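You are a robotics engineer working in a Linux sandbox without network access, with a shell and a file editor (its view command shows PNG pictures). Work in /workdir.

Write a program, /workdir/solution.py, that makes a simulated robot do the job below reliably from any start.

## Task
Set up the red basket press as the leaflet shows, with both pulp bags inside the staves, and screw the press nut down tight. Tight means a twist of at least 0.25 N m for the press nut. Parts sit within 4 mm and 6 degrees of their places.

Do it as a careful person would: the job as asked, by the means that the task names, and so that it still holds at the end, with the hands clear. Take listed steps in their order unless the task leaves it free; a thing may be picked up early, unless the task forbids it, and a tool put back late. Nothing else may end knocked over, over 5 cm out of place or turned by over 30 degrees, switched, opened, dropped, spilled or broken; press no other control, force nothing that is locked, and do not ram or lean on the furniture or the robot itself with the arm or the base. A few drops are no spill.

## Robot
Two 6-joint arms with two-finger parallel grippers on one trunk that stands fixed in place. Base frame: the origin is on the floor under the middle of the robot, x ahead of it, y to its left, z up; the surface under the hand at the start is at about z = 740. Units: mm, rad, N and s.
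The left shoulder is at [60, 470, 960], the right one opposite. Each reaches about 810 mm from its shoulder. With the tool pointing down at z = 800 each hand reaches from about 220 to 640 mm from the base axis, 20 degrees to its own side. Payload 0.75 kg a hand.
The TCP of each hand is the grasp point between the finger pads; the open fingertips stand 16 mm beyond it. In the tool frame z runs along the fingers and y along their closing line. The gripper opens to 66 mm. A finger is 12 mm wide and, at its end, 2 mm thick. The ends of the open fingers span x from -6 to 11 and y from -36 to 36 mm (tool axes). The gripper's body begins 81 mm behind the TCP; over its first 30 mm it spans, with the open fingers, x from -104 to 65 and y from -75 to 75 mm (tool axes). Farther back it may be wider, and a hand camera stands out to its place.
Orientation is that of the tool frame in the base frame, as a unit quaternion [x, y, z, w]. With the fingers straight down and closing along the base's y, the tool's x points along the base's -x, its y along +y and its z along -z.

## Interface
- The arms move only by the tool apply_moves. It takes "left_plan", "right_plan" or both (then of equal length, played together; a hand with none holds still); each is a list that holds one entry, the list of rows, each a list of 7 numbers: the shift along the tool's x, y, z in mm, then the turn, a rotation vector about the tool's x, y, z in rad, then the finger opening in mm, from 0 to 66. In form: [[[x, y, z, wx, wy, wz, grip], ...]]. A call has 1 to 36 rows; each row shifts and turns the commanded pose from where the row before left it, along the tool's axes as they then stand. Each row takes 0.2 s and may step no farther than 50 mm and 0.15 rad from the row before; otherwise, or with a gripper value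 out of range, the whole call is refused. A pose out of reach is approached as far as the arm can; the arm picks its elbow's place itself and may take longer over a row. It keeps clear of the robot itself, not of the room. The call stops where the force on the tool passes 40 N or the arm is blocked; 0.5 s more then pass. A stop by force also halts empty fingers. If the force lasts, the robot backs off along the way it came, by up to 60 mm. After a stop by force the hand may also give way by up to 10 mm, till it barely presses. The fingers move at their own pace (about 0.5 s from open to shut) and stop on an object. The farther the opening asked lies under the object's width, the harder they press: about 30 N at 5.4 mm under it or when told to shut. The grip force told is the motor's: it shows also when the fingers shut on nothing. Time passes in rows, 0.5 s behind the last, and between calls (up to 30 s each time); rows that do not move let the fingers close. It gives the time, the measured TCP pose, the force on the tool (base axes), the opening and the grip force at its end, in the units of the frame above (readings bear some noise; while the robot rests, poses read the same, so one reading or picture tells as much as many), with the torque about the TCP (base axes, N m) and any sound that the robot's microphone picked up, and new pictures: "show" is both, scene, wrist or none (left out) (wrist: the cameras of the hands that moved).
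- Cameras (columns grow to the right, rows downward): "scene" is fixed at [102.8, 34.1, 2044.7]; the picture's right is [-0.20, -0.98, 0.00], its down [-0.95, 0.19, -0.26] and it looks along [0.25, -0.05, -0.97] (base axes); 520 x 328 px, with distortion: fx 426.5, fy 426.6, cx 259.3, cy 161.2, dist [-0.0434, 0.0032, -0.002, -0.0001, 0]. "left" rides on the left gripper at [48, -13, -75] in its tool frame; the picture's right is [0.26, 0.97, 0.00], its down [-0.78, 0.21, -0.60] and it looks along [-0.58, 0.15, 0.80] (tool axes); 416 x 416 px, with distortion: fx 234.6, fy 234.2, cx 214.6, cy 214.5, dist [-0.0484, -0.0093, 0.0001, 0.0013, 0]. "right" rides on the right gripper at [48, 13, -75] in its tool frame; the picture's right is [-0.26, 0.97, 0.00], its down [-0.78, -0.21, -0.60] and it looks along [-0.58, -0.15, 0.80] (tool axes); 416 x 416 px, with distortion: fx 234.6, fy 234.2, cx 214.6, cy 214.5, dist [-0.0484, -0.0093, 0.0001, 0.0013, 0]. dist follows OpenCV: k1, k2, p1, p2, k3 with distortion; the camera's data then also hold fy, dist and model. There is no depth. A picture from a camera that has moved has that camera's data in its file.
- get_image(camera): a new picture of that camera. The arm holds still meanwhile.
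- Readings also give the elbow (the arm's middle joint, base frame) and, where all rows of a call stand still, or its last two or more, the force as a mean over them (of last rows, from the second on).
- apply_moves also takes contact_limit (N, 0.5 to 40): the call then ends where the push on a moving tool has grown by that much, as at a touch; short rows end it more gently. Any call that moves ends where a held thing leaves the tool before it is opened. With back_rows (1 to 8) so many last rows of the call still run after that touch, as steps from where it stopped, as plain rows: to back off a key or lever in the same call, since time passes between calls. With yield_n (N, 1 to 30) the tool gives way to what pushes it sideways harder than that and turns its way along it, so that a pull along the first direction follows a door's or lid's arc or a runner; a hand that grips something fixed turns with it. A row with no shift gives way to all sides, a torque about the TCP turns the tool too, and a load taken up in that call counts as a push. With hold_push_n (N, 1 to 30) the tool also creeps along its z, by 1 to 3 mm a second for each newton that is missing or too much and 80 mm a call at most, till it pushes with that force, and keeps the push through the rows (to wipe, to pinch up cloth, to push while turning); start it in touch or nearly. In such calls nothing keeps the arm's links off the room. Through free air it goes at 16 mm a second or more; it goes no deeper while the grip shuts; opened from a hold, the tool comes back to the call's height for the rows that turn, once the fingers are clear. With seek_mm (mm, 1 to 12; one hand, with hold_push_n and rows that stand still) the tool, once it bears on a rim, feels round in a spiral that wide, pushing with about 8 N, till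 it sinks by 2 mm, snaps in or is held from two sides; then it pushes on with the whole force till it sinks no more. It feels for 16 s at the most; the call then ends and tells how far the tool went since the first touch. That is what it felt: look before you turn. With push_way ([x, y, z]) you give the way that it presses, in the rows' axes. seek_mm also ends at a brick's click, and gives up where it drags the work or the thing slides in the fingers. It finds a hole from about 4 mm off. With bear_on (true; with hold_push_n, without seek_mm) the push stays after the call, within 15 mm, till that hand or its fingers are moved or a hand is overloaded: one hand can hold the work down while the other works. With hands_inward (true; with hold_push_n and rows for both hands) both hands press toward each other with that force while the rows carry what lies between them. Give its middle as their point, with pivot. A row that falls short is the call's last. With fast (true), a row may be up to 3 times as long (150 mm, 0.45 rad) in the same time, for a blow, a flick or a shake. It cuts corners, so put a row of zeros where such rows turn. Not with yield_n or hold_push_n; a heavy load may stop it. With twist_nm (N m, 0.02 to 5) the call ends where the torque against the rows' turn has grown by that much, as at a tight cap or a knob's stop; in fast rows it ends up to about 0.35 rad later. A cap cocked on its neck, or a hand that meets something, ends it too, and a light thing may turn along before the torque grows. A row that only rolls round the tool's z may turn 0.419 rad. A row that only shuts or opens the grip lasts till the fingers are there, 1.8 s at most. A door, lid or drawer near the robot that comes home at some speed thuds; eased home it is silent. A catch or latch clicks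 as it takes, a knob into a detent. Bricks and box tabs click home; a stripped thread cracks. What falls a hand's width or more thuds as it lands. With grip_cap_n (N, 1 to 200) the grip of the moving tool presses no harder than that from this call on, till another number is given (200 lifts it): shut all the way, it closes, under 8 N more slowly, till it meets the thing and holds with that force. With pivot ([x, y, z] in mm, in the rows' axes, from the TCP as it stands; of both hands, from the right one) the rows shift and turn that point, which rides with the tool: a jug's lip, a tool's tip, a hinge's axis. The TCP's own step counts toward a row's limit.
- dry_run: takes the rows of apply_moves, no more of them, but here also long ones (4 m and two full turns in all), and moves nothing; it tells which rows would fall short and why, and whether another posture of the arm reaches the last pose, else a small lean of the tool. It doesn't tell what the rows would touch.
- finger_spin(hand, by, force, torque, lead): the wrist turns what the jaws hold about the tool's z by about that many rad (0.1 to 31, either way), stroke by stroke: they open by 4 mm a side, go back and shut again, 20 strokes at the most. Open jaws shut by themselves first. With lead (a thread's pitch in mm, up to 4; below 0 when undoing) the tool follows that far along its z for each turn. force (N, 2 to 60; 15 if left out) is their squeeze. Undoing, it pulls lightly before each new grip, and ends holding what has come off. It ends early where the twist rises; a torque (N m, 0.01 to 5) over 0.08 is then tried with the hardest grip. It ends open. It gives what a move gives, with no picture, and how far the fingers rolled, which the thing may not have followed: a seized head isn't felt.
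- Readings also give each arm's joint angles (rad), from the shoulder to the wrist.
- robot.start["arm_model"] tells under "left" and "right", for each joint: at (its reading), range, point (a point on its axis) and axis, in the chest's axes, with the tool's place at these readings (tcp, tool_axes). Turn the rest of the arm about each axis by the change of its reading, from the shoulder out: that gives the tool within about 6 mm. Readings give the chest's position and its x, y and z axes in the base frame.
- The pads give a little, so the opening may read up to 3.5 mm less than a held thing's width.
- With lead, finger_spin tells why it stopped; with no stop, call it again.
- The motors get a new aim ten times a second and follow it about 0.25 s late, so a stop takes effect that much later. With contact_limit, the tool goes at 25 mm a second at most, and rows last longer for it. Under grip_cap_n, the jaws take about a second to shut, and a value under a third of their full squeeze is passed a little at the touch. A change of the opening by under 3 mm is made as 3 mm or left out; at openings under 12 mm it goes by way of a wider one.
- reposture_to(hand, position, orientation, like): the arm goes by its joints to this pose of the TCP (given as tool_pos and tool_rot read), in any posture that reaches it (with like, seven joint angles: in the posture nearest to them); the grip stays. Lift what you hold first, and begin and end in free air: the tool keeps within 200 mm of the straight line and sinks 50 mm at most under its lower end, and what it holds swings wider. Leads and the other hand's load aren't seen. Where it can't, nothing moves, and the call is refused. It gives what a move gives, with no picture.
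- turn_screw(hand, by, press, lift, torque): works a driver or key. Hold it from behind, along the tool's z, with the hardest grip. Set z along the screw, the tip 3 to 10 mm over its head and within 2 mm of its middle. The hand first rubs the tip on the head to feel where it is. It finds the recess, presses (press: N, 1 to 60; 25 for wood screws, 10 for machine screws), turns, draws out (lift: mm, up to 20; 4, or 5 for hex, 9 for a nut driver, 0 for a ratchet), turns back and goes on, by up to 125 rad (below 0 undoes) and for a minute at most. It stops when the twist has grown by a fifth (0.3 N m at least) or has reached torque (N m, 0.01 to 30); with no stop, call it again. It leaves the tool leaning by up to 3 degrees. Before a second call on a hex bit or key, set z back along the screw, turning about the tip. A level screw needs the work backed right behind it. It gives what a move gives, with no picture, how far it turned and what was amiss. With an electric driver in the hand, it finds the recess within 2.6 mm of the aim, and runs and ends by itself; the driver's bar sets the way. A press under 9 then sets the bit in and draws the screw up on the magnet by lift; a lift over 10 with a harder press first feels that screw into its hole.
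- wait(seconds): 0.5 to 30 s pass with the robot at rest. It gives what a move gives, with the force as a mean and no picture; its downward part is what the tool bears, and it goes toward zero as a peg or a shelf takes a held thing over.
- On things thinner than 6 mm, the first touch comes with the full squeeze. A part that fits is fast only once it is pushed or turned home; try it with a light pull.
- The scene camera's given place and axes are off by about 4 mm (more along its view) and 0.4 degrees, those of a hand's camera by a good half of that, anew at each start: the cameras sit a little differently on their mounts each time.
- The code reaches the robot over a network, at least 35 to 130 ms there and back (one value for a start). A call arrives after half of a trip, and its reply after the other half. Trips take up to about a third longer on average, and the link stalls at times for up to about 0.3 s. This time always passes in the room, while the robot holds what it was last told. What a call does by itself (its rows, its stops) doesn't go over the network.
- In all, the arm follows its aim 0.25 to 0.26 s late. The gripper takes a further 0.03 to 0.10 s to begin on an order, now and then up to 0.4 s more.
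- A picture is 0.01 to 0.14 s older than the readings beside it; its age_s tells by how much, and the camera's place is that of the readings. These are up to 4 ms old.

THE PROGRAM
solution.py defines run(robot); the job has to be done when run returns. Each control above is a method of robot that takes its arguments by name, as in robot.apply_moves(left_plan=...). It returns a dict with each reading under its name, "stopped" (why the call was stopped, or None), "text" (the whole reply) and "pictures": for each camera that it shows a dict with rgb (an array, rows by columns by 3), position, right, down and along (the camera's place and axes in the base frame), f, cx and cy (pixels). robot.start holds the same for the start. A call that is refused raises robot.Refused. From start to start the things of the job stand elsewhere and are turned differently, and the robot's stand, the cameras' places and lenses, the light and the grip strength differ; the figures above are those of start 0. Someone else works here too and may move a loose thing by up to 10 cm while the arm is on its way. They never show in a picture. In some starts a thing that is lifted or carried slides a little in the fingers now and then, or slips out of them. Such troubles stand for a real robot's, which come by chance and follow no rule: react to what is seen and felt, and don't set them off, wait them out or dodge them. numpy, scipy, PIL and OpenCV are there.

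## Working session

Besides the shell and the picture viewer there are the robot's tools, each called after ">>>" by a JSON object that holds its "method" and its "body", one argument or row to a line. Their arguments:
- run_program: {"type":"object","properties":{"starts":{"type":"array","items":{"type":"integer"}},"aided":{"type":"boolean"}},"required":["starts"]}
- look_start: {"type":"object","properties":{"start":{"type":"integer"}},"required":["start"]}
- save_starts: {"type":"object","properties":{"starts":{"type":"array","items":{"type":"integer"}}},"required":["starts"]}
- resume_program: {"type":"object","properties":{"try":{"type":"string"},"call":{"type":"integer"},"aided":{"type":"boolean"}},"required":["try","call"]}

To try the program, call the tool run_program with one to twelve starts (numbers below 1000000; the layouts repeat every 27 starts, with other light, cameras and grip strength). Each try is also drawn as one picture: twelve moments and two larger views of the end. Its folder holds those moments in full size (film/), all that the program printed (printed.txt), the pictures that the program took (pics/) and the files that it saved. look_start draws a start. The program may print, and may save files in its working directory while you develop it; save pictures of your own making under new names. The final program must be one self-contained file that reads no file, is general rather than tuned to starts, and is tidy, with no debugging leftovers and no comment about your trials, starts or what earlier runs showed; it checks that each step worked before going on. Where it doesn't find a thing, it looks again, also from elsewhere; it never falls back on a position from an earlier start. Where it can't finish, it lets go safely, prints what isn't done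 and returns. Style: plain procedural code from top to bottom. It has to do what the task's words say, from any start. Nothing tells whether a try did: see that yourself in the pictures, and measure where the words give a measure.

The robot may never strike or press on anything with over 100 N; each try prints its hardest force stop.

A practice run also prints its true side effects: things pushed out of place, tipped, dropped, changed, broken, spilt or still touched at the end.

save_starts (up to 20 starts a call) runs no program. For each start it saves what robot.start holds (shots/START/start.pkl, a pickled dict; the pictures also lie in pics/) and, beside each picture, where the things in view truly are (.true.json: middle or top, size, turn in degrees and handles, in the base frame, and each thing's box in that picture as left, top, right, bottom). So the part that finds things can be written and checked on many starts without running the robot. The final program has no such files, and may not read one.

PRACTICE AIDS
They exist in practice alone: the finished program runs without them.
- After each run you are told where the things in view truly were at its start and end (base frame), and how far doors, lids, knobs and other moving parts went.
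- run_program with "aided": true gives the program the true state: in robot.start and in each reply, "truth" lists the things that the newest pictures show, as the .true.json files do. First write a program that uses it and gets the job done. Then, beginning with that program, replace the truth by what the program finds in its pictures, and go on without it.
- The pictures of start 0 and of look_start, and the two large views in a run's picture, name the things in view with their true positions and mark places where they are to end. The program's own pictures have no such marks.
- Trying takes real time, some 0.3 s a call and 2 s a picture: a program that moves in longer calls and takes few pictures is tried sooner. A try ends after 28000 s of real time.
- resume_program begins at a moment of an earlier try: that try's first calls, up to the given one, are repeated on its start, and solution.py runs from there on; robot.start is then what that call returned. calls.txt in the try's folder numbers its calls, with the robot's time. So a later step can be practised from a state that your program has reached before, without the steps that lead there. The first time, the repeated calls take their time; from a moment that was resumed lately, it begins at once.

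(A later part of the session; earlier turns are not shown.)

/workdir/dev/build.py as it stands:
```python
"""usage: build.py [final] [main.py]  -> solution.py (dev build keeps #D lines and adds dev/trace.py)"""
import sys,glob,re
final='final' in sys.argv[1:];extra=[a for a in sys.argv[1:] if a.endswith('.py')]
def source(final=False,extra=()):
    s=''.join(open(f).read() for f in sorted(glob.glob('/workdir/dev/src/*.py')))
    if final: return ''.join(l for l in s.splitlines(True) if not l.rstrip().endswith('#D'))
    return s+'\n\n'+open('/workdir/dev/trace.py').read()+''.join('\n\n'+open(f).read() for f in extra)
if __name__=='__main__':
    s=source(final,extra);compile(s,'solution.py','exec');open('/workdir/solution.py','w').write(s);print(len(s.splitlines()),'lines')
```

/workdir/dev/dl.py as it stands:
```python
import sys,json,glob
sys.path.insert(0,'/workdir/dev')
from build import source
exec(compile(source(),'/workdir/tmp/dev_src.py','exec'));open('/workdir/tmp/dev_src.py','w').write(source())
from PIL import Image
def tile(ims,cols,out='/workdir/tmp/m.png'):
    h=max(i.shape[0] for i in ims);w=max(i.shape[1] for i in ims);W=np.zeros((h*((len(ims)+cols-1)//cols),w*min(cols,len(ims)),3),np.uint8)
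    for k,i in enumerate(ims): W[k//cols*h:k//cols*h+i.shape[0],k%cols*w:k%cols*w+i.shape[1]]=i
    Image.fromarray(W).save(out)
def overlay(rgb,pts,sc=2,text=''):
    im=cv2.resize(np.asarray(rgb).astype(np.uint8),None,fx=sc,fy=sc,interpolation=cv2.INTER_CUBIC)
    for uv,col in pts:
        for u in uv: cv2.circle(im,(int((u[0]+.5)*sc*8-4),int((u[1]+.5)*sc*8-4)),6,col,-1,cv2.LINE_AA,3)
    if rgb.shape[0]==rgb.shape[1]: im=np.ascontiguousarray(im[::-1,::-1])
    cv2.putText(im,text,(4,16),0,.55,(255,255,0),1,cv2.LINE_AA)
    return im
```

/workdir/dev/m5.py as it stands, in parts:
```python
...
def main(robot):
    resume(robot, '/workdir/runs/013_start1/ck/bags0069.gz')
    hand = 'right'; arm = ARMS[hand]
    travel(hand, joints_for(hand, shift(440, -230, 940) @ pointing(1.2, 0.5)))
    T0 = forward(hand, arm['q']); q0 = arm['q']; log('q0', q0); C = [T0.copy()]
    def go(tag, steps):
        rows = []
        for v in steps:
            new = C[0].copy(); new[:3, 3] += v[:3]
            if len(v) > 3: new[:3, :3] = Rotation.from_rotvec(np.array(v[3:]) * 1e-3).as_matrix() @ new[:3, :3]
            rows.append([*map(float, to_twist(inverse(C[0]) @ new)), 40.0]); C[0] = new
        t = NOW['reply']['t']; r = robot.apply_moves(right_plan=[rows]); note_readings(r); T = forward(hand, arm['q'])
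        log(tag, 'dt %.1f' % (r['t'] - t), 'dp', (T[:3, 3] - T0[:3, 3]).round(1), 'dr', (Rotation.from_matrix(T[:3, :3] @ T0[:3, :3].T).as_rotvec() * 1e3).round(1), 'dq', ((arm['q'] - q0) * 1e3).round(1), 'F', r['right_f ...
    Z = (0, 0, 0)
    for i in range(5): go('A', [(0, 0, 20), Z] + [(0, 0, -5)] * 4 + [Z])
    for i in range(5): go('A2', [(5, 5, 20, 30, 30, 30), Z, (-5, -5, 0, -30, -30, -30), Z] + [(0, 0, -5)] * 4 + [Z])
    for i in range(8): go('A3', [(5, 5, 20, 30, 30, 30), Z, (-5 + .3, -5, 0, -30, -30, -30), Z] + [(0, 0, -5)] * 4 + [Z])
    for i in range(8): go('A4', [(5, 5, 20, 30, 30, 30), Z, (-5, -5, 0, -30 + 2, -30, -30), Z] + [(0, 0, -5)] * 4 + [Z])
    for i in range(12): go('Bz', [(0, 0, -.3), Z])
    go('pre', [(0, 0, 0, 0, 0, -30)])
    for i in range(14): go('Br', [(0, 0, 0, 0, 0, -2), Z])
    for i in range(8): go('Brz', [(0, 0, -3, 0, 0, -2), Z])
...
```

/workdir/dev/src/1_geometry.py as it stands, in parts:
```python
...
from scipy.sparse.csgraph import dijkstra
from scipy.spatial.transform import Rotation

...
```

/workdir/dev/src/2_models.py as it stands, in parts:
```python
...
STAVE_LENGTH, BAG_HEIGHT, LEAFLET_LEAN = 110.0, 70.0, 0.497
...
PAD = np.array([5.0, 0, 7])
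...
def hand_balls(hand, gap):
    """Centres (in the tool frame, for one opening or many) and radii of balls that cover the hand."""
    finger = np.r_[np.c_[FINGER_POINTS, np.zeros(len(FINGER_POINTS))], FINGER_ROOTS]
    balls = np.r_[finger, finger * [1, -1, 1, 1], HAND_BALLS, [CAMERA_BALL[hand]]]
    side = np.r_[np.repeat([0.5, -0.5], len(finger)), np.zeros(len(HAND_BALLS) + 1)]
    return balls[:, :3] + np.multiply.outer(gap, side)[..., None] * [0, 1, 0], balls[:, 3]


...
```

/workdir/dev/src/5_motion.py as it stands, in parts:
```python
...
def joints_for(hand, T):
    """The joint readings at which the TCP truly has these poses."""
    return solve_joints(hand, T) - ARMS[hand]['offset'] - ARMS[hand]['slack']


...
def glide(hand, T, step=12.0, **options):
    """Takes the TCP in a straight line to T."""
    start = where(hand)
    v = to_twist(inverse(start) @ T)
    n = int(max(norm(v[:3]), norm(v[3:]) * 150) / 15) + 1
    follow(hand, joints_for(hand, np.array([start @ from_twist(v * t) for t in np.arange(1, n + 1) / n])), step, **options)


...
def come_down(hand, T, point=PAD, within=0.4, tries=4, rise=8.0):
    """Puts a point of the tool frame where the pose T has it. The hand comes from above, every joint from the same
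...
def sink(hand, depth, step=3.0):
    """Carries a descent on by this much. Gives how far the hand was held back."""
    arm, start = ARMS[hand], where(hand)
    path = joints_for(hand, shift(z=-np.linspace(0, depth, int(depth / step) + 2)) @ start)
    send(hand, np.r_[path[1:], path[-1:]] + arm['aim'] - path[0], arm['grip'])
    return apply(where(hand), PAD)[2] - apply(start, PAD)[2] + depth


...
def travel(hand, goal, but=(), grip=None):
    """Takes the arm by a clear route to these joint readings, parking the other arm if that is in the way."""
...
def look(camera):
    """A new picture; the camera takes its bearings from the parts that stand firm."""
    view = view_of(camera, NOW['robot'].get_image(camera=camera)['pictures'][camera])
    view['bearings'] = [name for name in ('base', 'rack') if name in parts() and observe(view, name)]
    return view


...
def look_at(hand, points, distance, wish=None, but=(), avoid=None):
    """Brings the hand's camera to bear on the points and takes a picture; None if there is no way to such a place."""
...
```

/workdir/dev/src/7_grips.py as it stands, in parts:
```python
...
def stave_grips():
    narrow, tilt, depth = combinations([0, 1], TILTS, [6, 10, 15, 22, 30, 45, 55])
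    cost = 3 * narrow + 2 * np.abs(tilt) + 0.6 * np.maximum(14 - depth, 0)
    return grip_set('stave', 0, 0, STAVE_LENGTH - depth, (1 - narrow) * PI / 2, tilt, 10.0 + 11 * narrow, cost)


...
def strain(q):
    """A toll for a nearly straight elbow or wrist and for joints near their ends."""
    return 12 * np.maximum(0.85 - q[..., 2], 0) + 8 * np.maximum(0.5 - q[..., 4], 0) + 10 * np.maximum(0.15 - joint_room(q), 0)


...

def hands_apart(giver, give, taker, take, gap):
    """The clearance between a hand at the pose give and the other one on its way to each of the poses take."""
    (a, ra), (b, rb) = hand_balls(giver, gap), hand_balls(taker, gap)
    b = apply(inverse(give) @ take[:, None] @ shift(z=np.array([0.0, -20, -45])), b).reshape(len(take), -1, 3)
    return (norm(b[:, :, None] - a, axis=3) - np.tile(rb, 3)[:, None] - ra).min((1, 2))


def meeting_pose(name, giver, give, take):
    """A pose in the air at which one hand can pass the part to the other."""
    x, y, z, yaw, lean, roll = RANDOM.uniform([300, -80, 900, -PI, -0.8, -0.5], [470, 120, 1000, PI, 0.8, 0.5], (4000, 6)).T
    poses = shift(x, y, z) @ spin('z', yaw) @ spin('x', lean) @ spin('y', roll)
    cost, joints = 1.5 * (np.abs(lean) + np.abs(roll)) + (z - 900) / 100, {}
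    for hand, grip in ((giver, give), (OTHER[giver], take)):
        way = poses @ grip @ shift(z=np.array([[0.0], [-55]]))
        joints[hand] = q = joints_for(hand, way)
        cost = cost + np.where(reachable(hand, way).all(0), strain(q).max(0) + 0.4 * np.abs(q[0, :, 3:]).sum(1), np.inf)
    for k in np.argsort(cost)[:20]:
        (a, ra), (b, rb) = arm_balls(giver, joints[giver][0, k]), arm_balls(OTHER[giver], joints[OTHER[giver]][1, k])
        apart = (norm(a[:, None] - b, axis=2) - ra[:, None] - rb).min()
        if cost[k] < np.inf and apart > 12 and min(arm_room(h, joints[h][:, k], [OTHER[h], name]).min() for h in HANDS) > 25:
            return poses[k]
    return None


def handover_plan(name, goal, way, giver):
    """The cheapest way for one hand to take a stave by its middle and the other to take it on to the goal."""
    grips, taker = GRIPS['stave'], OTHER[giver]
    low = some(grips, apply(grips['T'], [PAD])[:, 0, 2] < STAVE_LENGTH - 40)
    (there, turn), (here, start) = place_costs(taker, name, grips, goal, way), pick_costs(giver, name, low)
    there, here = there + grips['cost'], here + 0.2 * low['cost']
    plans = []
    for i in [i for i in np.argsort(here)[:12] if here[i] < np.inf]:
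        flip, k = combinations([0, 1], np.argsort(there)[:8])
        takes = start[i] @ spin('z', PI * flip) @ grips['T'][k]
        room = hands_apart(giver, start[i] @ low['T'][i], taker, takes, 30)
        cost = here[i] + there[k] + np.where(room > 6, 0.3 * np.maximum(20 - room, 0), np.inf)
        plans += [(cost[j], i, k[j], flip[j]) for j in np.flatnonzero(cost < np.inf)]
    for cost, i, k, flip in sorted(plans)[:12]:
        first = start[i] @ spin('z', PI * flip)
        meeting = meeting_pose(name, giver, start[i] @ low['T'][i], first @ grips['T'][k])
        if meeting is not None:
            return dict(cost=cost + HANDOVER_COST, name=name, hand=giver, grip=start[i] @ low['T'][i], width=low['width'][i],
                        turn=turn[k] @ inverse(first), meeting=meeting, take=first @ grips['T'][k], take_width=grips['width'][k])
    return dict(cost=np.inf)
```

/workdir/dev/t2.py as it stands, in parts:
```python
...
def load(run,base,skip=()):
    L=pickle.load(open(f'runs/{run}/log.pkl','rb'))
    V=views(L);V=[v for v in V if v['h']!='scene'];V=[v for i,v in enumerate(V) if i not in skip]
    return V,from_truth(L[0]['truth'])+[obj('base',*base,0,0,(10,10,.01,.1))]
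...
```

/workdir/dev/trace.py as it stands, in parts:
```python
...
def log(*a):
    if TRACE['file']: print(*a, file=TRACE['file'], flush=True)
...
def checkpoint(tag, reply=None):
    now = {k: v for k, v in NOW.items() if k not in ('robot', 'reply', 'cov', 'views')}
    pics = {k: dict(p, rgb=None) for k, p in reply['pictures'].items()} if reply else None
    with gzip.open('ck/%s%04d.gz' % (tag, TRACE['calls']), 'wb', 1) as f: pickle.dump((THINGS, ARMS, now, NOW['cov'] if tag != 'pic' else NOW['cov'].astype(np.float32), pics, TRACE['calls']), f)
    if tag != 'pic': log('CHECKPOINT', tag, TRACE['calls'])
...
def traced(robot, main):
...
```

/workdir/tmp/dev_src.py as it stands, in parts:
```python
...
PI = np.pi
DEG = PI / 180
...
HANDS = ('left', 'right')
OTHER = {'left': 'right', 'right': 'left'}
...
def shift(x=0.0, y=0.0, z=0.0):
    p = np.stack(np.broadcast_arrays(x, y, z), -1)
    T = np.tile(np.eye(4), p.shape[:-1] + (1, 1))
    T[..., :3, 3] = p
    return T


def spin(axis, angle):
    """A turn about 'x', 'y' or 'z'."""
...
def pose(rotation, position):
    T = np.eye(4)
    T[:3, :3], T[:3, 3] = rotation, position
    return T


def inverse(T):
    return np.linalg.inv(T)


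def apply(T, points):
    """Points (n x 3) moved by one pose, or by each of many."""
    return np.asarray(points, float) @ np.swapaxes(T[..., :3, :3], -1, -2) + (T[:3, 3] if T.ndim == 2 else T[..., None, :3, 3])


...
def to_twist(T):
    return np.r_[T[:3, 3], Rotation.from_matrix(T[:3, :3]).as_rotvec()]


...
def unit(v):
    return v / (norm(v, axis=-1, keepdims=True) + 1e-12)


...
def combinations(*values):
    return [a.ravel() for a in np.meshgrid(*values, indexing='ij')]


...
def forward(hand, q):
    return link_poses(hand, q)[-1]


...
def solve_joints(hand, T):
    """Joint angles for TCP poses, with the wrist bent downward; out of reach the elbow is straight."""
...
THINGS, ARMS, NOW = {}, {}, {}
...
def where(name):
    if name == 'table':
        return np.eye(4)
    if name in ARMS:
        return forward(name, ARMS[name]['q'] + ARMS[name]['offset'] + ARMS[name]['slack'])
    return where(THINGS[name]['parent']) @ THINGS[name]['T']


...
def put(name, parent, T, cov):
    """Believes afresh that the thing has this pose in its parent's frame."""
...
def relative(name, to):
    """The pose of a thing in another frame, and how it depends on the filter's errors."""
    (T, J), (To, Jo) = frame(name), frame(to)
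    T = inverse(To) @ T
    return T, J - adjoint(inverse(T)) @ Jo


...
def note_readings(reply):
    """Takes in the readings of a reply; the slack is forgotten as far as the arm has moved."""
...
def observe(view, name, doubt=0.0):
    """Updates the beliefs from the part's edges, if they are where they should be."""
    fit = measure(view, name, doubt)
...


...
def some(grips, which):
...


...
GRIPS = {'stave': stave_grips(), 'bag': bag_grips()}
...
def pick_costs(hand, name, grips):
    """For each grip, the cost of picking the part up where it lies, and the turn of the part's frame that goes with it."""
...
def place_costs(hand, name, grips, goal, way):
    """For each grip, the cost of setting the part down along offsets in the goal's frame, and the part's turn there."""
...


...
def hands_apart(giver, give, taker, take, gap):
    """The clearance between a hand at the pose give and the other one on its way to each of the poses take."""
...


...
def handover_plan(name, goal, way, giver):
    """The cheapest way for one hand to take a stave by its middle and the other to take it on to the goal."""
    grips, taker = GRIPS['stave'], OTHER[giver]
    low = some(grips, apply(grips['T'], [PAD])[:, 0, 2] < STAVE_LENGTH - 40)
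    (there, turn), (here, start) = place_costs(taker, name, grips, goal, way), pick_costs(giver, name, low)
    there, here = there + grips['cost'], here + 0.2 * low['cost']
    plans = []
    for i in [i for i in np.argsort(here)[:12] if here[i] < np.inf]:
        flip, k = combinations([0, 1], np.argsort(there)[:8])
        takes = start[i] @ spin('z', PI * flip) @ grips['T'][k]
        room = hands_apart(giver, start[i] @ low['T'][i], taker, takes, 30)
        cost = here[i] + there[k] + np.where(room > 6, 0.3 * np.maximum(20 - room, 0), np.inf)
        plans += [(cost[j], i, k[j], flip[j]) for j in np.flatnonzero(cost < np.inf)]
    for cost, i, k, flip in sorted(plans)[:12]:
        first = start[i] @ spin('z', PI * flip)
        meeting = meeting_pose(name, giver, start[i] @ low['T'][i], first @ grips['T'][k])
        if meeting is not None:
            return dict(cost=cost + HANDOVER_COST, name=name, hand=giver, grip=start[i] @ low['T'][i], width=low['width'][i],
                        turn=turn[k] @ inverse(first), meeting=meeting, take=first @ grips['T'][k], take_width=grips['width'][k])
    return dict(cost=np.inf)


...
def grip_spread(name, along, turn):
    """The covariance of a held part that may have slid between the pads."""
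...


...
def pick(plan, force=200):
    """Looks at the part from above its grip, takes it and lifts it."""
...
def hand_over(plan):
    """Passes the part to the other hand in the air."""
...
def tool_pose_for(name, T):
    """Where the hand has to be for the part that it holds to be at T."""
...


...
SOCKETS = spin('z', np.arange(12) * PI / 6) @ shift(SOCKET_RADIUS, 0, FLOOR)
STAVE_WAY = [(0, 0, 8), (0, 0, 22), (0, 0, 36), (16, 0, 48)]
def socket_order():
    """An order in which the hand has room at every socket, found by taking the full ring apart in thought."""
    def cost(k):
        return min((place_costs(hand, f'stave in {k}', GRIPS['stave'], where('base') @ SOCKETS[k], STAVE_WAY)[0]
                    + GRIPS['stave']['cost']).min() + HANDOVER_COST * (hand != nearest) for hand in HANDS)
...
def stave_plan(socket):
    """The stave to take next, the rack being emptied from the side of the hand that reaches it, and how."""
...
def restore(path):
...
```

```bash
cd /workdir; export OMP_NUM_THREADS=1 OPENBLAS_NUM_THREADS=1; cat > tmp/a.py <<'E'
exec(open('/workdir/dev/dl.py').read())
lg,f=pickle.load(open('runs/016_start1/calls.pkl','rb'))
J=np.array([r['right_joint angles'] for c,n,k,r in lg])[:,[0,1,3,4,5,6]]
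P=np.array([r['right_tool_pos'] for c,n,k,r in lg]);Q=np.array([r['right_tool_rot'] for c,n,k,r in lg])
print(lg[3][3].keys()); print(J[0],P[0],Q[0])
T=np.array([pose(Rotation.from_quat(q).as_matrix(),p) for p,q in zip(P,Q)]);q=solve_joints('right',T)
print('mean',(q-J).mean(0)*1e3,'sd',(q-J).std(0)*1e3)
F=forward('right',J+(q-J).mean(0));d=np.array([to_twist(inverse(a)@b) for a,b in zip(F,T)]);print('pos sd',(F[:,:3,3]-P).std(0),'rot sd',d[:,3:].std(0)*1e3)
for i in list(range(1,11))+list(range(27,62)): print(i,((J[i]-J[0])*1e3).round().astype(int),(P[i]-P[0]).round(1),lg[i][3]['right_elbow'])
import glob;print(open(sorted(glob.glob('runs/015_start1/pics/*.json'))[-1]).read())
E
python tmp/a.py
```

```text
dict_keys(['stopped', 'text', 't', 'left_tool_pos', 'left_tool_rot', 'left_ft_force', 'left_torque', 'left_finger_gap', 'left_grasp_force', 'left_joint angles', 'left_elbow', 'right_tool_pos', 'right_tool_rot', 'right_ft_force', 'right_torque', 'right_finger_gap', 'right_grasp_force', 'right_joint angles', 'right_elbow', "right joints allow a turn about the tool's z of", 'chest position', 'chest axes'])
[ 0.45  0.14  1.87  0.49  0.76 -0.99] [ 440.  -215.5  949.9] [-0.52  0.81  0.14  0.23]
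mean [-0.22 -0.2   0.26  1.2  -0.45 -0.35] sd [0.88 0.7  0.77 2.13 1.27 2.68]
pos sd [0.24 0.27 0.27] rot sd [1.23 1.16 1.25]
1 [ -2 -21   3   2   0  12] [-0.6 -1.   8.6] [146.0, -429.0, 1251.0]
2 [ -5 -19   2   2  -1  12] [ 0.6 -1.5  8. ] [147.0, -429.0, 1250.0]
3 [ -5 -17  -2   2   0  12] [ 1.1 -1.3  8.4] [147.0, -429.0, 1250.0]
4 [ -5 -17   2   2   0   9] [ 0.6 -1.6  7.5] [147.8, -429.1, 1250.1]
5 [ -5 -21   3   3   0   9] [ 0.2 -2.   8. ] [147.1, -429.0, 1250.0]
6 [-14 -19   0   0   4   5] [ 2.2 -5.   7.9] [147.0, -429.9, 1250.0]
7 [-14 -19   2   5   2   5] [ 2.4 -4.9  8. ] [147.0, -429.9, 1250.0]
8 [-12 -17   0   0   0  12] [ 2.9 -4.7  7.9] [148.1, -428.9, 1249.9]
9 [-12 -16   0  -2   0   9] [ 2.8 -4.7  7. ] [148.1, -428.9, 1249.9]
10 [-14 -17   2   5  -1   3] [ 3.3 -5.1  7.4] [148.1, -428.9, 1249.9]
27 [-19 -12  10  35 -12 -23] [ 3.3 -4.1  5. ] [149.1, -428.9, 1250.0]
28 [-19 -12  10  35 -12 -23] [ 3.2 -4.1  4.8] [149.1, -428.9, 1250.0]
29 [-19 -10  10  37 -14 -25] [ 3.4 -3.9  4.2] [149.9, -429.0, 1250.1]
30 [-19 -10  10  37 -14 -25] [ 3.3 -3.8  4. ] [149.9, -429.0, 1250.1]
31 [-19 -10  12  37 -15 -25] [ 3.5 -3.8  3.3] [149.9, -429.2, 1248.8]
32 [-18  -9  12  37 -15 -26] [ 3.4 -3.8  3.1] [149.9, -429.2, 1248.8]
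33 [-18  -9  12  37 -15 -26] [ 3.2 -3.7  2.9] [149.9, -429.2, 1248.8]
34 [-18  -9  12  38 -15 -26] [ 3.  -3.7  2.9] [149.9, -429.2, 1248.8]
35 [-18  -7  12  40 -17 -30] [ 3.2 -3.5  1.8] [151.1, -428.1, 1249.1]
36 [-18  -7  14  40 -19 -30] [ 3.1 -3.5  1.6] [151.1, -428.1, 1249.1]
37 [-18  -7  14  40 -19 -30] [ 3.  -3.5  1.4] [151.1, -428.1, 1249.1]
38 [-18  -5  14  42 -22 -32] [ 3.6 -3.1  1.3] [151.1, -428.1, 1249.1]
39 [-11  -5  22  26 -43   3] [ 3.8 -3.2 -1.6] [151.1, -428.1, 1249.1]
40 [-11  -5  22  24 -43   3] [ 3.7 -3.3 -1.8] [151.1, -428.1, 1249.1]
41 [-11  -5  24  24 -43   5] [ 3.6 -3.3 -2. ] [151.1, -428.1, 1249.1]
42 [-11  -5  24  26 -43   7] [ 3.4 -3.2 -2.1] [151.1, -428.1, 1249.1]
43 [-11  -5  24  26 -43   7] [ 3.4 -3.2 -2.2] [151.1, -428.1, 1249.1]
44 [-11  -5  24  26 -43   7] [ 3.2 -3.2 -2.3] [151.1, -428.1, 1249.1]
45 [-11  -5  26  24 -48  16] [ 3.9 -3.4 -2.3] [151.1, -428.1, 1249.1]
46 [ -9  -5  26  24 -48  16] [ 3.9 -3.4 -2.4] [151.1, -428.1, 1249.1]
47 [ -9  -5  29  23 -55  23] [ 4.1 -3.9 -3.1] [151.1, -428.1, 1249.1]
48 [ -9  -5  29  23 -55  24] [ 3.9 -3.9 -3.2] [151.1, -428.1, 1249.1]
49 [ -9  -5  29  23 -55  24] [ 3.7 -3.9 -3.3] [151.1, -428.1, 1249.1]
50 [ -9  -5  31  23 -55  24] [ 3.6 -3.9 -3.4] [151.1, -428.1, 1249.1]
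51 [ -9  -5  31  19 -57  33] [ 3.7 -4.3 -4.1] [151.1, -428.1, 1249.1]
52 [ -9  -7  33  17 -57  35] [ 3.5 -4.4 -4.3] [150.2, -427.8, 1249.2]
53 [ -9  -7  33  17 -57  35] [ 3.4 -4.4 -4.3] [150.2, -427.8, 1249.2]
54 [ -9  -7  35  19 -64  35] [ 4.1 -4.4 -4.6] [150.2, -427.8, 1249.2]
55 [ -7  -7  42  24 -75  31] [ 3.8 -4.7 -6.3] [150.2, -427.8, 1249.2]
56 [ -7  -5  49  30 -83  31] [ 3.6 -4.7 -7.9] [151.0, -426.9, 1248.8]
57 [ -7   0  49  31 -89  30] [  4.3  -4.3 -10. ] [151.8, -427.1, 1249.0]
58 [ -7   4  52  37 -97  28] [  4.4  -4.2 -12.3] [153.0, -426.0, 1248.0]
59 [  -2    9   59   38 -111   23] [  3.9  -3.3 -15.9] [154.1, -425.0, 1247.9]
60 [  -2   12   64   42 -120   23] [  4.   -3.7 -18.8] [155.0, -425.1, 1247.0]
61 [  -2   18   66   45 -125   21] [  4.3  -3.3 -21.2] [156.0, -424.0, 1247.1]
{"position": [510.7, 44.9, 898.7], "right": [0.124, 0.635, -0.7624], "down": [0.673, 0.5107, 0.5349], "along": [0.7292, -0.5795, -0.364], "f": 234.6, "cx": 214.6, "cy": 214.5, "fy": 234.2, "dist": [-0.0484, -0.0093, 0.0001, 0.0013, 0], "model": "radial", "age_s": 0.013}
```

```bash
cd /workdir; export OMP_NUM_THREADS=1 OPENBLAS_NUM_THREADS=1
cat > tmp/a.py <<'E'
exec(open('/workdir/dev/dl.py').read())
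restore('runs/013_start1/ck/bags0069.gz');print(NOW['order'],where('base')[:3,3])
G=GRIPS['stave'];print(len(G['T']))
t = lambda G: 't%d d%d' % (round(np.arccos(-G[2, 2]) / DEG * -np.sign(G[2, 0] + 1e-9)), round(110 - apply(G, PAD)[2]))
for k in NOW['order']:
    goal=where('base')@SOCKETS[k];out=[]
    for hand in HANDS:
        c,turn=place_costs(hand,'stave 0',G,goal,STAVE_WAY);c=c+G['cost']
        for pos in (0,1):
            cc=np.where((G['T'][:,2,0]<=1e-6)|(pos==0),c,np.inf);i=cc.argmin()
            q=joints_for(hand,goal@shift(z=26)@turn[i]@G['T'][i])
            out.append('%s %.1f %s w%d el%.2f wr%.2f'%(hand[0],cc[i],t(G['T'][i]),G['width'][i],q[2],q[4]) if cc[i]<99 else '-')
    print(k,' | '.join(out));put(f'stave in {k}','base',SOCKETS[k],np.zeros((6,6)))
restore('runs/013_start1/ck/bags0069.gz')
goal=where('base')@SOCKETS[0]
for s in ('stave 0','stave 2','stave 9','stave 11'):
    t0=time.time();p=handover_plan(s,goal,STAVE_WAY,'left');print(s,where(s)[:3,3],p['cost'],time.time()-t0,*((t(p['grip']),p['width'],t(p['take']),p['take_width'],p['meeting'][:3,3]) if p['cost']<99 else ()))
E
python tmp/a.py
```

```text
[0, 1, 2, 3, 11, 4, 10, 5, 9, 6, 7, 8] [ 513.07 -103.35  740.01]
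364
0 - | - | r 1.7 t50 d15 w10 el1.02 wr1.03 | r 1.7 t50 d15 w10 el1.02 wr1.03
1 l 3.4 t80 d30 w10 el1.07 wr0.45 | l 3.4 t80 d30 w10 el1.07 wr0.45 | - | -
2 l 1.7 t50 d15 w10 el0.88 wr0.57 | l 1.7 t50 d15 w10 el0.88 wr0.57 | - | -
3 l 3.6 t70 d15 w10 el0.79 wr1.03 | l 3.6 t70 d15 w10 el0.79 wr1.03 | r 1.2 t35 d15 w10 el1.04 wr0.95 | r 1.2 t35 d15 w10 el1.04 wr0.95
11 - | - | r 0.7 t-20 d15 w10 el1.04 wr1.02 | r 0.7 t20 d22 w10 el0.98 wr1.04
4 l 20.5 t55 d6 w21 el1.29 wr0.26 | l 20.5 t55 d6 w21 el1.29 wr0.26 | r 0.5 t-15 d15 w10 el1.02 wr1.09 | r 0.5 t15 d22 w10 el0.96 wr1.11
10 - | - | r 0.3 t10 d15 w10 el0.95 wr1.21 | r 0.3 t10 d15 w10 el0.95 wr1.21
5 l 17.2 t55 d6 w21 el1.18 wr0.51 | l 17.2 t55 d6 w21 el1.18 wr0.51 | r 0.2 t5 d15 w10 el0.88 wr1.34 | r 0.2 t5 d15 w10 el0.88 wr1.34
9 - | - | r 0.0 t0 d15 w10 el0.88 wr1.42 | r 0.0 t0 d15 w10 el0.88 wr1.42
6 l 13.0 t-40 d6 w10 el0.49 wr1.08 | l 15.5 t45 d6 w10 el0.59 wr0.98 | r 0.0 t0 d15 w10 el0.96 wr1.39 | r 0.0 t0 d15 w10 el0.96 wr1.39
7 l 14.9 t45 d6 w10 el0.65 wr0.71 | l 14.9 t45 d6 w10 el0.65 wr0.71 | r 0.0 t0 d15 w10 el1.08 wr1.33 | r 0.0 t0 d15 w10 el1.08 wr1.33
8 - | - | r 0.2 t-5 d15 w10 el1.00 wr1.40 | r 0.2 t0 d15 w10 el1.08 wr1.33
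stave 0 [315.62 104.79 748.34] inf 1.594374656677246
stave 2 [324.09 204.43 748.38] inf 1.5351831912994385
stave 9 [512.9   88.01 748.16] inf 1.4226148128509521
stave 11 [521.38 187.65 748.2 ] inf 1.5212819576263428
```

```bash
cd /workdir; export OMP_NUM_THREADS=1 OPENBLAS_NUM_THREADS=1; cat > tmp/a.py <<'E'
exec(open('/workdir/dev/dl.py').read())
restore('runs/013_start1/ck/bags0069.gz')
t = lambda G: 't%d d%d' % (round(np.arccos(-G[2, 2]) / DEG * -np.sign(G[2, 0] + 1e-9)), round(110 - apply(G, PAD)[2]))
goal=where('base')@SOCKETS[0];name='stave 2';giver='left';way=STAVE_WAY
grips, taker = GRIPS['stave'], OTHER[giver]
low = some(grips, apply(grips['T'], [PAD])[:, 0, 2] < STAVE_LENGTH - 40)
print([(t(T),int(w)) for T,w in zip(low['T'],low['width'])])
(there, turn), (here, start) = place_costs(taker, name, grips, goal, way), pick_costs(giver, name, low)
there, here = there + grips['cost'], here + 0.2 * low['cost']
print([(t(grips['T'][k]),round(there[k],1)) for k in np.argsort(there)[:8]])
for i in [i for i in np.argsort(here)[:14] if here[i] < np.inf]:
    flip, k = combinations([0, 1], np.argsort(there)[:8])
    takes = start[i] @ spin('z', PI * flip) @ grips['T'][k]
    room = hands_apart(giver, start[i] @ low['T'][i], taker, takes, 30)
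    print(t(low['T'][i]),low['width'][i],round(here[i],1),room.round())
E
python tmp/a.py
```

```text
[('t-40 d45', 10), ('t-40 d55', 10), ('t-35 d45', 10), ('t-35 d55', 10), ('t-30 d45', 10), ('t-30 d55', 10), ('t-25 d45', 10), ('t-25 d55', 10), ('t-20 d45', 10), ('t-20 d55', 10), ('t-15 d45', 10), ('t-15 d55', 10), ('t-10 d45', 10), ('t-10 d55', 10), ('t-5 d45', 10), ('t-5 d55', 10), ('t0 d45', 10), ('t0 d55', 10), ('t5 d45', 10), ('t5 d55', 10), ('t10 d45', 10), ('t10 d55', 10), ('t15 d45', 10), ('t15 d55', 10), ('t20 d45', 10), ('t20 d55', 10), ('t25 d45', 10), ('t25 d55', 10), ('t30 d45', 10), ('t30 d55', 10), ('t35 d45', 10), ('t35 d55', 10), ('t40 d45', 10), ('t40 d55', 10), ('t45 d45', 10), ('t45 d55', 10), ('t50 d45', 10), ('t50 d55', 10), ('t55 d45', 10), ('t55 d55', 10), ('t60 d45', 10), ('t60 d55', 10), ('t65 d45', 10), ('t65 d55', 10), ('t70 d45', 10), ('t70 d55', 10), ('t75 d45', 10), ('t75 d55', 10), ('t80 d45', 10), ('t80 d55', 10), ('t85 d45', 10), ('t85 d55', 10), ('t-40 d45', 21), ('t-40 d55', 21), ('t-35 d45', 21), ('t-35 d55', 21), ('t-30 d45', 21), ('t-30 d55', 21), ('t-25 d45', 21), ('t-25 d55', 21), ('t-20 d45', 21), ('t-20 d55', 21), ('t-15 d45', 21), ('t-15 d55', 21), ('t-10 d45', 21), ('t-10 d55', 21), ('t-5 d45', 21), ('t-5 d55', 21), ('t0 d45', 21), ('t0 d55', 21), ('t5 d45', 21), ('t5 d55', 21), ('t10 d45', 21), ('t10 d55', 21), ('t15 d45', 21), ('t15 d55', 21), ('t20 d45', 21), ('t20 d55', 21), ('t25 d45', 21), ('t25 d55', 21), ('t30 d45', 21), ('t30 d55', 21), ('t35 d45', 21), ('t35 d55', 21), ('t40 d45', 21), ('t40 d55', 21), ('t45 d45', 21), ('t45 d55', 21), ('t50 d45', 21), ('t50 d55', 21), ('t55 d45', 21), ('t55 d55', 21), ('t60 d45', 21), ('t60 d55', 21), ('t65 d45', 21), ('t65 d55', 21), ('t70 d45', 21), ('t70 d55', 21), ('t75 d45',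 21), ('t75 d55', 21), ('t80 d45', 21), ('t80 d55', 21), ('t85 d45', 21), ('t85 d55', 21)]
[('t50 d15', np.float64(1.7)), ('t50 d22', np.float64(1.7)), ('t55 d22', np.float64(1.9)), ('t55 d15', np.float64(1.9)), ('t50 d30', np.float64(2.0)), ('t60 d15', np.float64(2.1)), ('t60 d22', np.float64(2.1)), ('t55 d30', np.float64(2.1))]
t0 d55 10.0 0.0 [-17. -17. -10. -13. -16. -11. -10.  -8. -36. -40. -39. -35. -42. -33. -30. -35.]
t0 d45 10.0 0.0 [-17. -16.  -8. -10. -19.  -9.  -4. -10. -41. -42. -34. -38. -40. -28. -28. -29.]
t-5 d55 10.0 0.0 [-12. -10.  -8. -10.  -6.  -6.  -6.  -4. -41. -42. -42. -39. -48. -37. -41. -44.]
t-5 d45 10.0 0.0 [ -9.  -6.  -3.  -7.  -8.  -5.   0.  -1. -44. -49. -43. -43. -50. -40. -35. -41.]
t5 d55 10.0 0.0 [-32. -32. -20. -21. -31. -12. -11. -18. -36. -36. -27. -34. -34. -26. -30. -28.]
t5 d45 10.0 0.0 [-32. -30. -18. -20. -30. -10. -10. -20. -36. -33. -30. -26. -28. -32. -36. -32.]
t-10 d55 10.0 0.1 [ -9.  -6.  -4.  -4.  -2.  -4.  -2.   0. -48. -51. -44. -44. -49. -41. -45. -49.]
t-10 d45 10.0 0.1 [ -5.  -1.   0.  -3.  -0.  -1.   1.   1. -51. -47. -50. -46. -52. -45. -45. -51.]
t10 d55 10.0 0.1 [-45. -46. -35. -35. -44. -24. -23. -32. -33. -27. -30. -25. -30. -26. -30. -36.]
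t10 d45 10.0 0.1 [-46. -42. -32. -34. -39. -22. -19. -31. -26. -31. -36. -32. -33. -31. -32. -36.]
t15 d55 10.0 0.1 [-48. -50. -48. -47. -48. -38. -38. -45. -24. -30. -28. -24. -35. -20. -22. -30.]
t15 d45 10.0 0.1 [-50. -47. -44. -47. -46. -37. -33. -40. -32. -36. -30. -29. -35. -24. -31. -36.]
t-15 d55 10.0 0.1 [ -3.  -2.   1.  -2.   1.  -1.   2.   1. -48. -44. -51. -48. -47. -46. -46. -49.]
t-15 d45 10.0 0.1 [ -1.   1.   1.   1.   1.   1.   2.   1. -44. -48. -47. -51. -51. -47. -51. -52.]
```

```bash
cd /workdir; export OMP_NUM_THREADS=1 OPENBLAS_NUM_THREADS=1; python - <<'E'
p='dev/src/7_grips.py'; s=open(p).read()
a=s.index("    there, here = there + grips['cost'], here + 0.2")
b=s.index("        first = start[i] @ spin('z', PI * flip)")
s=s[:a]+'''    i, k, flip = combinations(np.flatnonzero(here < np.inf), np.flatnonzero(there < np.inf), [0, 1])
    facing = (low['T'][i, :3, 2] * (spin('z', PI * flip) @ grips['T'][k])[:, :3, 2]).sum(1)
    cost = here[i] + 0.3 * low['cost'][i] + there[k] + grips['cost'][k] + 6 * np.maximum(facing, 0) ** 2
    plans = []
    for j in [j for j in np.argsort(cost) if facing[j] < 0.5][:500]:
        room = hands_apart(giver, low['T'][i[j]], taker, spin('z', PI * flip[j]) @ grips['T'][k[j]], 30)
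        if room > 7:
            plans.append((cost[j] + 0.3 * max(18 - room, 0), i[j], k[j], flip[j]))
    for cost, i, k, flip in sorted(plans)[:60:5]:
'''+s[b:]
a=s.index("def hands_apart");b=s.index("def meeting_pose")
s=s[:a]+'''def hands_apart(giver, give, taker, take, gap):
    """The clearance between two hands at these poses, and as either of them backs off."""
    (a, ra), (b, rb) = hand_balls(giver, gap), hand_balls(taker, gap)
    a, b = apply(give, a), apply(take, b)
    backs = np.r_[np.outer([0, 20, 45], take[:3, 2]), -np.outer([20, 45], give[:3, 2])]
    return min((cdist(a + back, b) - ra[:, None] - rb).min() for back in backs)


'''+s[b:]
s=s.replace("cost = 3 * narrow + 2 * np.abs(tilt) + 0.6","cost = 3 * narrow + np.maximum(2 * (tilt - 0.2), 0) + 6 * np.maximum(0.1 - tilt, 0) + 0.6")
s=s.replace("return 12 * np.maximum(0.85 - q[..., 2], 0)","return 14 * np.maximum(0.95 - q[..., 2], 0)")
open(p,'w').write(s)
p='dev/src/1_geometry.py'; s=open(p).read()
s=s.replace("from scipy.spatial.transform","from scipy.spatial.distance import cdist\nfrom scipy.spatial.transform")
open(p,'w').write(s)
E
cat > tmp/a.py <<'E'
exec(open('/workdir/dev/dl.py').read())
restore('runs/013_start1/ck/bags0069.gz')
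t = lambda G: 't%d d%d' % (round(np.arccos(-G[2, 2]) / DEG * -np.sign(G[2, 0] + 1e-9)), round(110 - apply(G, PAD)[2]))
t0=time.time();order=socket_order();print(order,time.time()-t0)
for k in order:
    t0=time.time();p=stave_plan(k);s=p['name']
    print(k,s,p['hand'],'%.1f %.1fs'%(p['cost'],time.time()-t0),t(p['grip']),p['width'],*((t(p['take']),p['take_width'],p['meeting'][:3,3],p['meeting'][:3,2]) if 'take' in p else ()))
    put(s,'base',SOCKETS[k],np.zeros((6,6)))
E
python tmp/a.py
```

```text
[0, 1, 2, 3, 11, 4, 10, 9, 5, 6, 7, 8] 8.570653438568115
0 stave 5 left 4.6 4.0s t75 d55 10.0 t60 d15 10.0 [375.78  79.09 905.84] [0.22 0.14 0.96]
1 stave 2 left 4.4 0.8s t65 d15 10.0
2 stave 8 left 2.1 0.8s t55 d15 10.0
3 stave 11 left 3.7 1.7s t75 d55 10.0 t40 d15 10.0 [379.47 -20.41 901.64] [-0.02  0.05  1.  ]
11 stave 1 right 1.3 0.9s t40 d15 10.0
4 stave 4 left 3.0 2.0s t75 d55 10.0 t20 d15 10.0 [329.55 -49.52 910.48] [-0.01 -0.1   0.99]
10 stave 7 left 2.8 1.8s t75 d55 10.0 t15 d15 10.0 [313.96 -51.11 912.92] [0.04 0.04 1.  ]
9 stave 10 left 2.8 2.1s t75 d55 10.0 t15 d15 10.0 [370.19  -9.85 912.16] [-0.11 -0.14  0.98]
5 stave 0 right 0.5 0.9s t25 d15 10.0
6 stave 3 right 0.8 1.1s t35 d15 10.0
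7 stave 6 right 1.9 1.2s t45 d15 10.0
8 stave 9 left 7.7 2.4s t70 d45 10.0 t-10 d15 10.0 [387.19 -65.42 905.22] [ 0.13 -0.37  0.92]
```

```bash
cd /workdir; cat > dev/common.py <<'E'
def resume(robot, path):
    restore('/workdir/runs/' + path); NOW.update(robot=robot); note_readings(robot.start)
    for a in ARMS.values(): a.setdefault('sense', None)
def brief(plan):
    t = lambda G: 't%d d%d' % (round(np.arccos(-G[2, 2]) / DEG * -np.sign(G[2, 0] + 1e-9)), round(110 - apply(G, PAD)[2]))
    log('PLAN', plan['name'], plan['hand'], 'cost %.1f' % plan['cost'], t(plan['grip']), plan['width'], *((t(plan['take']), plan['take_width'], plan['meeting'][:3, 3]) if 'take' in plan else ()))
def state(tag):
    k, name, turn = NOW['job']; v = to_twist(inverse(where('base') @ SOCKETS[k]) @ where(name) @ inverse(turn))
    H = relative(name, 'base')[1]
    log('== ', tag, (v * [1, 1, 1, 57.3, 57.3, 57.3]).round(1), 'sd', np.sqrt(np.diag(H @ NOW['cov'] @ H.T)) * [1, 1, 1, 57.3, 57.3, 57.3])
E
cat dev/common.py >> dev/trace.py; rm dev/common.py
cat > dev/m4.py <<'E'
def main(robot):
    resume(robot, '013_start1/ck/bags0069.gz')
    k = 0
    plan = stave_plan(k); brief(plan); name = plan['name']
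    pick(plan); checkpoint('picked')
    if 'take' in plan: hand_over(plan)
    NOW.update(job=(k, name, plan['turn'])); checkpoint('taken')
    hand = THINGS[name]['parent']; goal = lambda o: where('base') @ SOCKETS[k] @ shift(*o) @ plan['turn']
    travel(hand, joints_for(hand, tool_pose_for(name, goal(STAVE_WAY[-1]))))
    observe(look(hand), name, grip_spread(name, 1, .02)); state('own')
    glide(hand, tool_pose_for(name, goal((0, 0, 40))))
    def down(o, **k): come_down(hand, tool_pose_for(name, goal(o)), THINGS[name]['T'][:3, 3], **k); state('down')
    down((0, 0, 32), within=1.5)
    observe(look(hand), name); state('own')
    pts = apply(goal((0, 0, 0)), [[x, y, z] for x in (-7, 7) for y in (-12, 12) for z in (27, 45, 80)])
    ray = unit(pts.mean(0) - where('camera ' + hand)[:3, 3])
    for i in range(2):
        v = look_at(OTHER[hand], pts, 150, but=[name], avoid=ray)
        if v: observe(v, name); state('other'); ray = unit(pts.mean(0) - v['camera'][:3, 3])
    checkpoint('hover')
    down((0, 0, 30), within=0.5)
    log('held back', sink(hand, 10)); state('sunk')
    observe(look(OTHER[hand]), name); state('seen')
def run(robot): traced(robot, main)
E
python dev/build.py dev/m4.py
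```

```text
1541 lines
```

>>> {"method": "resume_program", "body": {
  "try": "runs/013_start1",
  "call": 69
}}

```text
start 1: the program ran to its end; ended at 198 s after 34 calls; force stops 0; side effects: bp stave3 is still touched; picture: runs/017_start1/film.png
truly, at the start (base frame, mm): oak stave middle [329.0, 205.0, 803.0], turned -94.0 degrees; oak stave middle [325.0, 155.0, 803.0], turned -94.0 degrees; oak stave middle [321.0, 105.0, 803.0], turned -94.0 degrees; oak stave middle [395.0, 200.0, 803.0], turned -94.0 degrees; oak stave middle [391.0, 150.0, 803.0], turned -94.0 degrees; oak stave middle [387.0, 100.0, 803.0], turned -94.0 degrees; oak stave middle [460.0, 195.0, 803.0], turned -94.0 degrees; oak stave middle [456.0, 145.0, 803.0], turned -94.0 degrees; oak stave middle [453.0, 95.0, 803.0], turned -94.0 degrees; oak stave middle [526.0, 190.0, 803.0], turned -94.0 degrees; oak stave middle [522.0, 140.0, 803.0], turned -94.0 degrees; oak stave middle [518.0, 90.0, 803.0], turned -94.0 degrees; pulp bag middle [352.0, -37.0, 775.0], turned 169.0 degrees; pulp bag middle [397.0, -171.0, 775.0], turned -94.0 degrees; iron hoop middle [511.0, -324.0, 751.0], turned -97.0 degrees; pressing plate middle [361.0, -298.0, 765.0], turned 69.0 degrees
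truly, at the end (base frame, mm): oak stave middle [329.0, 205.0, 803.0], turned -94.0 degrees; oak stave middle [325.0, 155.0, 803.0], turned -94.0 degrees; oak stave middle [321.0, 105.0, 803.0], turned -94.0 degrees; oak stave middle [576.0, -99.0, 850.0], turned -89.0 degrees; oak stave middle [391.0, 150.0, 803.0], turned -94.0 degrees; oak stave middle [387.0, 100.0, 803.0], turned -94.0 degrees; oak stave middle [460.0, 195.0, 803.0], turned -94.0 degrees; oak stave middle [456.0, 145.0, 803.0], turned -94.0 degrees; oak stave middle [453.0, 95.0, 803.0], turned -94.0 degrees; oak stave middle [526.0, 190.0, 803.0], turned -94.0 degrees; oak stave middle [522.0, 140.0, 803.0], turned -94.0 degrees; oak stave middle [518.0, 90.0, 803.0], turned -94.0 degrees; pulp bag middle [494.0, -101.0, 805.0], turned 89.0 degrees; pulp bag middle [547.0, -97.0, 805.0], turned -88.0 degrees; iron hoop middle [511.0, -324.0, 751.0], turned -97.0 degrees; pressing plate middle [361.0, -298.0, 765.0], turned 69.0 degrees
```

```bash
cd /workdir; cat runs/017_start1/log.txt | grep -v "move#.*gap [0-9.]*  $" | cut -c1-190 | sed 's/  */ /g';  python dev/ov.py 017 -s 1.25 -c 4
```

```text
PLAN stave 5 left cost 4.6 t75 d55 10.0 t60 d15 10.0 [375.78 79.09 905.84]
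 travel left 2 [-0.2 0.5 2.08 -1.53 1.28 2.59]
 picture #71 ['left']
 fit left base n=55 sh=0.06 m=0.46 s=0.2 [-0.89 -0.09 -0.51 0.05 0.02 -0.08] NO
 fit left rack n=65 sh=0.07 m=0.67 s=0.7 [-0.45 -0.37 -0.17 0.05 -0.08 -0.01] 
 fit left stave 5 n=42 sh=0.09 m=0.66 s=0.3 [-0.01 0.04 0.13 0.09 -0. 0.11] 
 settle left 2 [-0.18 -0.99 1.13]
 settle left 2 [-0.29 0.1 0.99]
 move#77 left 2 lag [ 3.7 10.2 -8.3 2.9 2.4 -2.7] at [390.8 203.8 809.1] F [0.2 0.3 0.4] gap 9.1 {'grip_cap_n': 200} 
 shut left stave 5 9.1 10.0 [-0.94 -0.29 -0.33 0. -0. -0.01] 19.5
CHECKPOINT picked 78
 travel left 2 [-0.44 0.72 1.49 -1.49 1.64 2.13]
 travel right 2 [1. 0.41 1.27 0.18 0.6 0.01]
 picture #81 ['right']
 fit right base None
 fit right rack n=124 sh=0.14 m=0.76 s=1.4 [ 1.03 -1.15 -0.44 -0.08 -0.01 -0.1 ] 
 fit right stave 5 n=72 sh=0.23 m=0.74 s=0.7 [ 0.52 3.52 -0.11 3.06 -0.23 -0.37] 
 settle right 3 [ 0.04 0.84 -0.33]
 move#86 right 2 lag [ -0.8 -12.1 7.5 -16.2 1.5 10.1] at [ 398.6 89.4 1004.3] F [1.4 3.3 0.1] gap 9.1 {'grip_cap_n': 200} 
 shut right stave 5 9.1 10.0 [-0.15 0.36 0.75 0. 0.01 0. ] 20.1
CHECKPOINT taken 88
 travel right 3 [ 0.36 0.88 0.97 1.11 1.08 -1.56]
 picture #90 ['right']
 fit right base n=11 sh=0.01 m=0.61 s=0.2 [-0.47 -0.15 -0.12 -0.01 0.04 0.06] NO
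 fit right rack n=153 sh=0.17 m=0.78 s=0.2 [-0.4 -0.42 -0.35 0. -0.04 0.09] 
 fit right stave 5 n=116 sh=0.23 m=0.79 s=0.5 [-0.39 -3.53 0.27 -1.95 0.11 0.15] 
== own [14.5 -0.4 44.4 -1. 1.5 0. ] sd [0.66 2.89 0.7 1.66 0.38 0.81]
 down right 0 [ 0.42 -1.32 -2.15] [ -2.42 8.7 -11.48 -7.12 7.67 6.81]
 down right 1 [ 0.17 -1.17 -0.37] [-2.28 -2.75 7.85 4.82 -3.28 -4.15]
== down [-0.2 1.2 32.4 -0.1 -0.1 0.3] sd [0.95 2.92 0.92 1.66 0.4 0.82]
 picture #94 ['right']
 fit right base n=28 sh=0.03 m=0.69 s=0.9 [-0.62 -0. 0.05 0.03 0.01 0.07] 
 fit right rack n=152 sh=0.17 m=0.76 s=0.3 [ 0.38 -0.24 -0.24 -0.01 -0.03 -0.01] 
 fit right stave 5 n=114 sh=0.22 m=0.80 s=0.2 [-0.06 -0.29 -0.02 -0.13 0.02 0.07] 
== own [ 0.1 1.1 32.4 -0.2 -0. 0.3] sd [0.53 2.49 0.59 1.35 0.31 0.77]
 picture #96 ['left']
 fit left base n=243 sh=0.27 m=0.63 s=3.1 [-0.17 0.3 0.1 0.14 -0.25 -0.09] 
 fit left rack None
 fit left stave 5 n=68 sh=0.22 m=0.66 s=4.4 [-0.14 -2.76 0.41 -2.23 0.46 -0.23] 
== other [-0.6 -1.7 31.6 -2.3 0.4 0.1] sd [0.25 0.81 0.44 0.73 0.19 0.4 ]
 picture #98 ['left']
 fit left base n=197 sh=0.22 m=0.58 s=1.2 [-0.35 0.07 0.39 0.04 -0.08 -0.09] 
 fit left rack None
 fit left stave 5 n=55 sh=0.25 m=0.75 s=0.6 [ 0.16 0.42 0.05 0.28 -0.05 0.14] 
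== other [-1.1 -1.3 30.7 -2.1 0.5 0.1] sd [0.26 0.5 0.41 0.4 0.16 0.31]
CHECKPOINT hover 98
 down right 0 [ 0.08 1.52 -0.51] [ 2.77 2.48 -2.98 -0.11 -0.7 -4.21]
 down right 1 [-1.98 -0.2 -1.68] [ 0.57 1.56 1.54 -2.68 3.65 2.39]
 down right 2 [ 0.27 -0.3 -0.19] [-0.95 1.52 -1.84 0.08 1.31 1.42]
== down [-0.3 0.3 30.2 -0. -0.1 0. ] sd [0.5 0.6 0.57 0.41 0.18 0.32]
held back 3.9678826656123647
== sunk [ 0.4 1.3 24.2 0.3 -0.3 0.1] sd [0.55 0.63 0.61 0.41 0.18 0.33]
 picture #103 ['left']
 fit left base n=203 sh=0.23 m=0.59 s=1.2 [-0.33 0.03 0.21 -0.01 0.02 0. ] 
 fit left rack None
 fit left stave 5 n=54 sh=0.25 m=0.75 s=2.9 [-0.38 -0.8 -0.52 -0.26 0.09 0.03] 
== seen [ 0.1 0.6 23.7 0.1 -0.2 0.1] sd [0.47 0.53 0.55 0.33 0.18 0.32]
END calls 103 real 71 cpu 9
CHECKPOINT end 103
```

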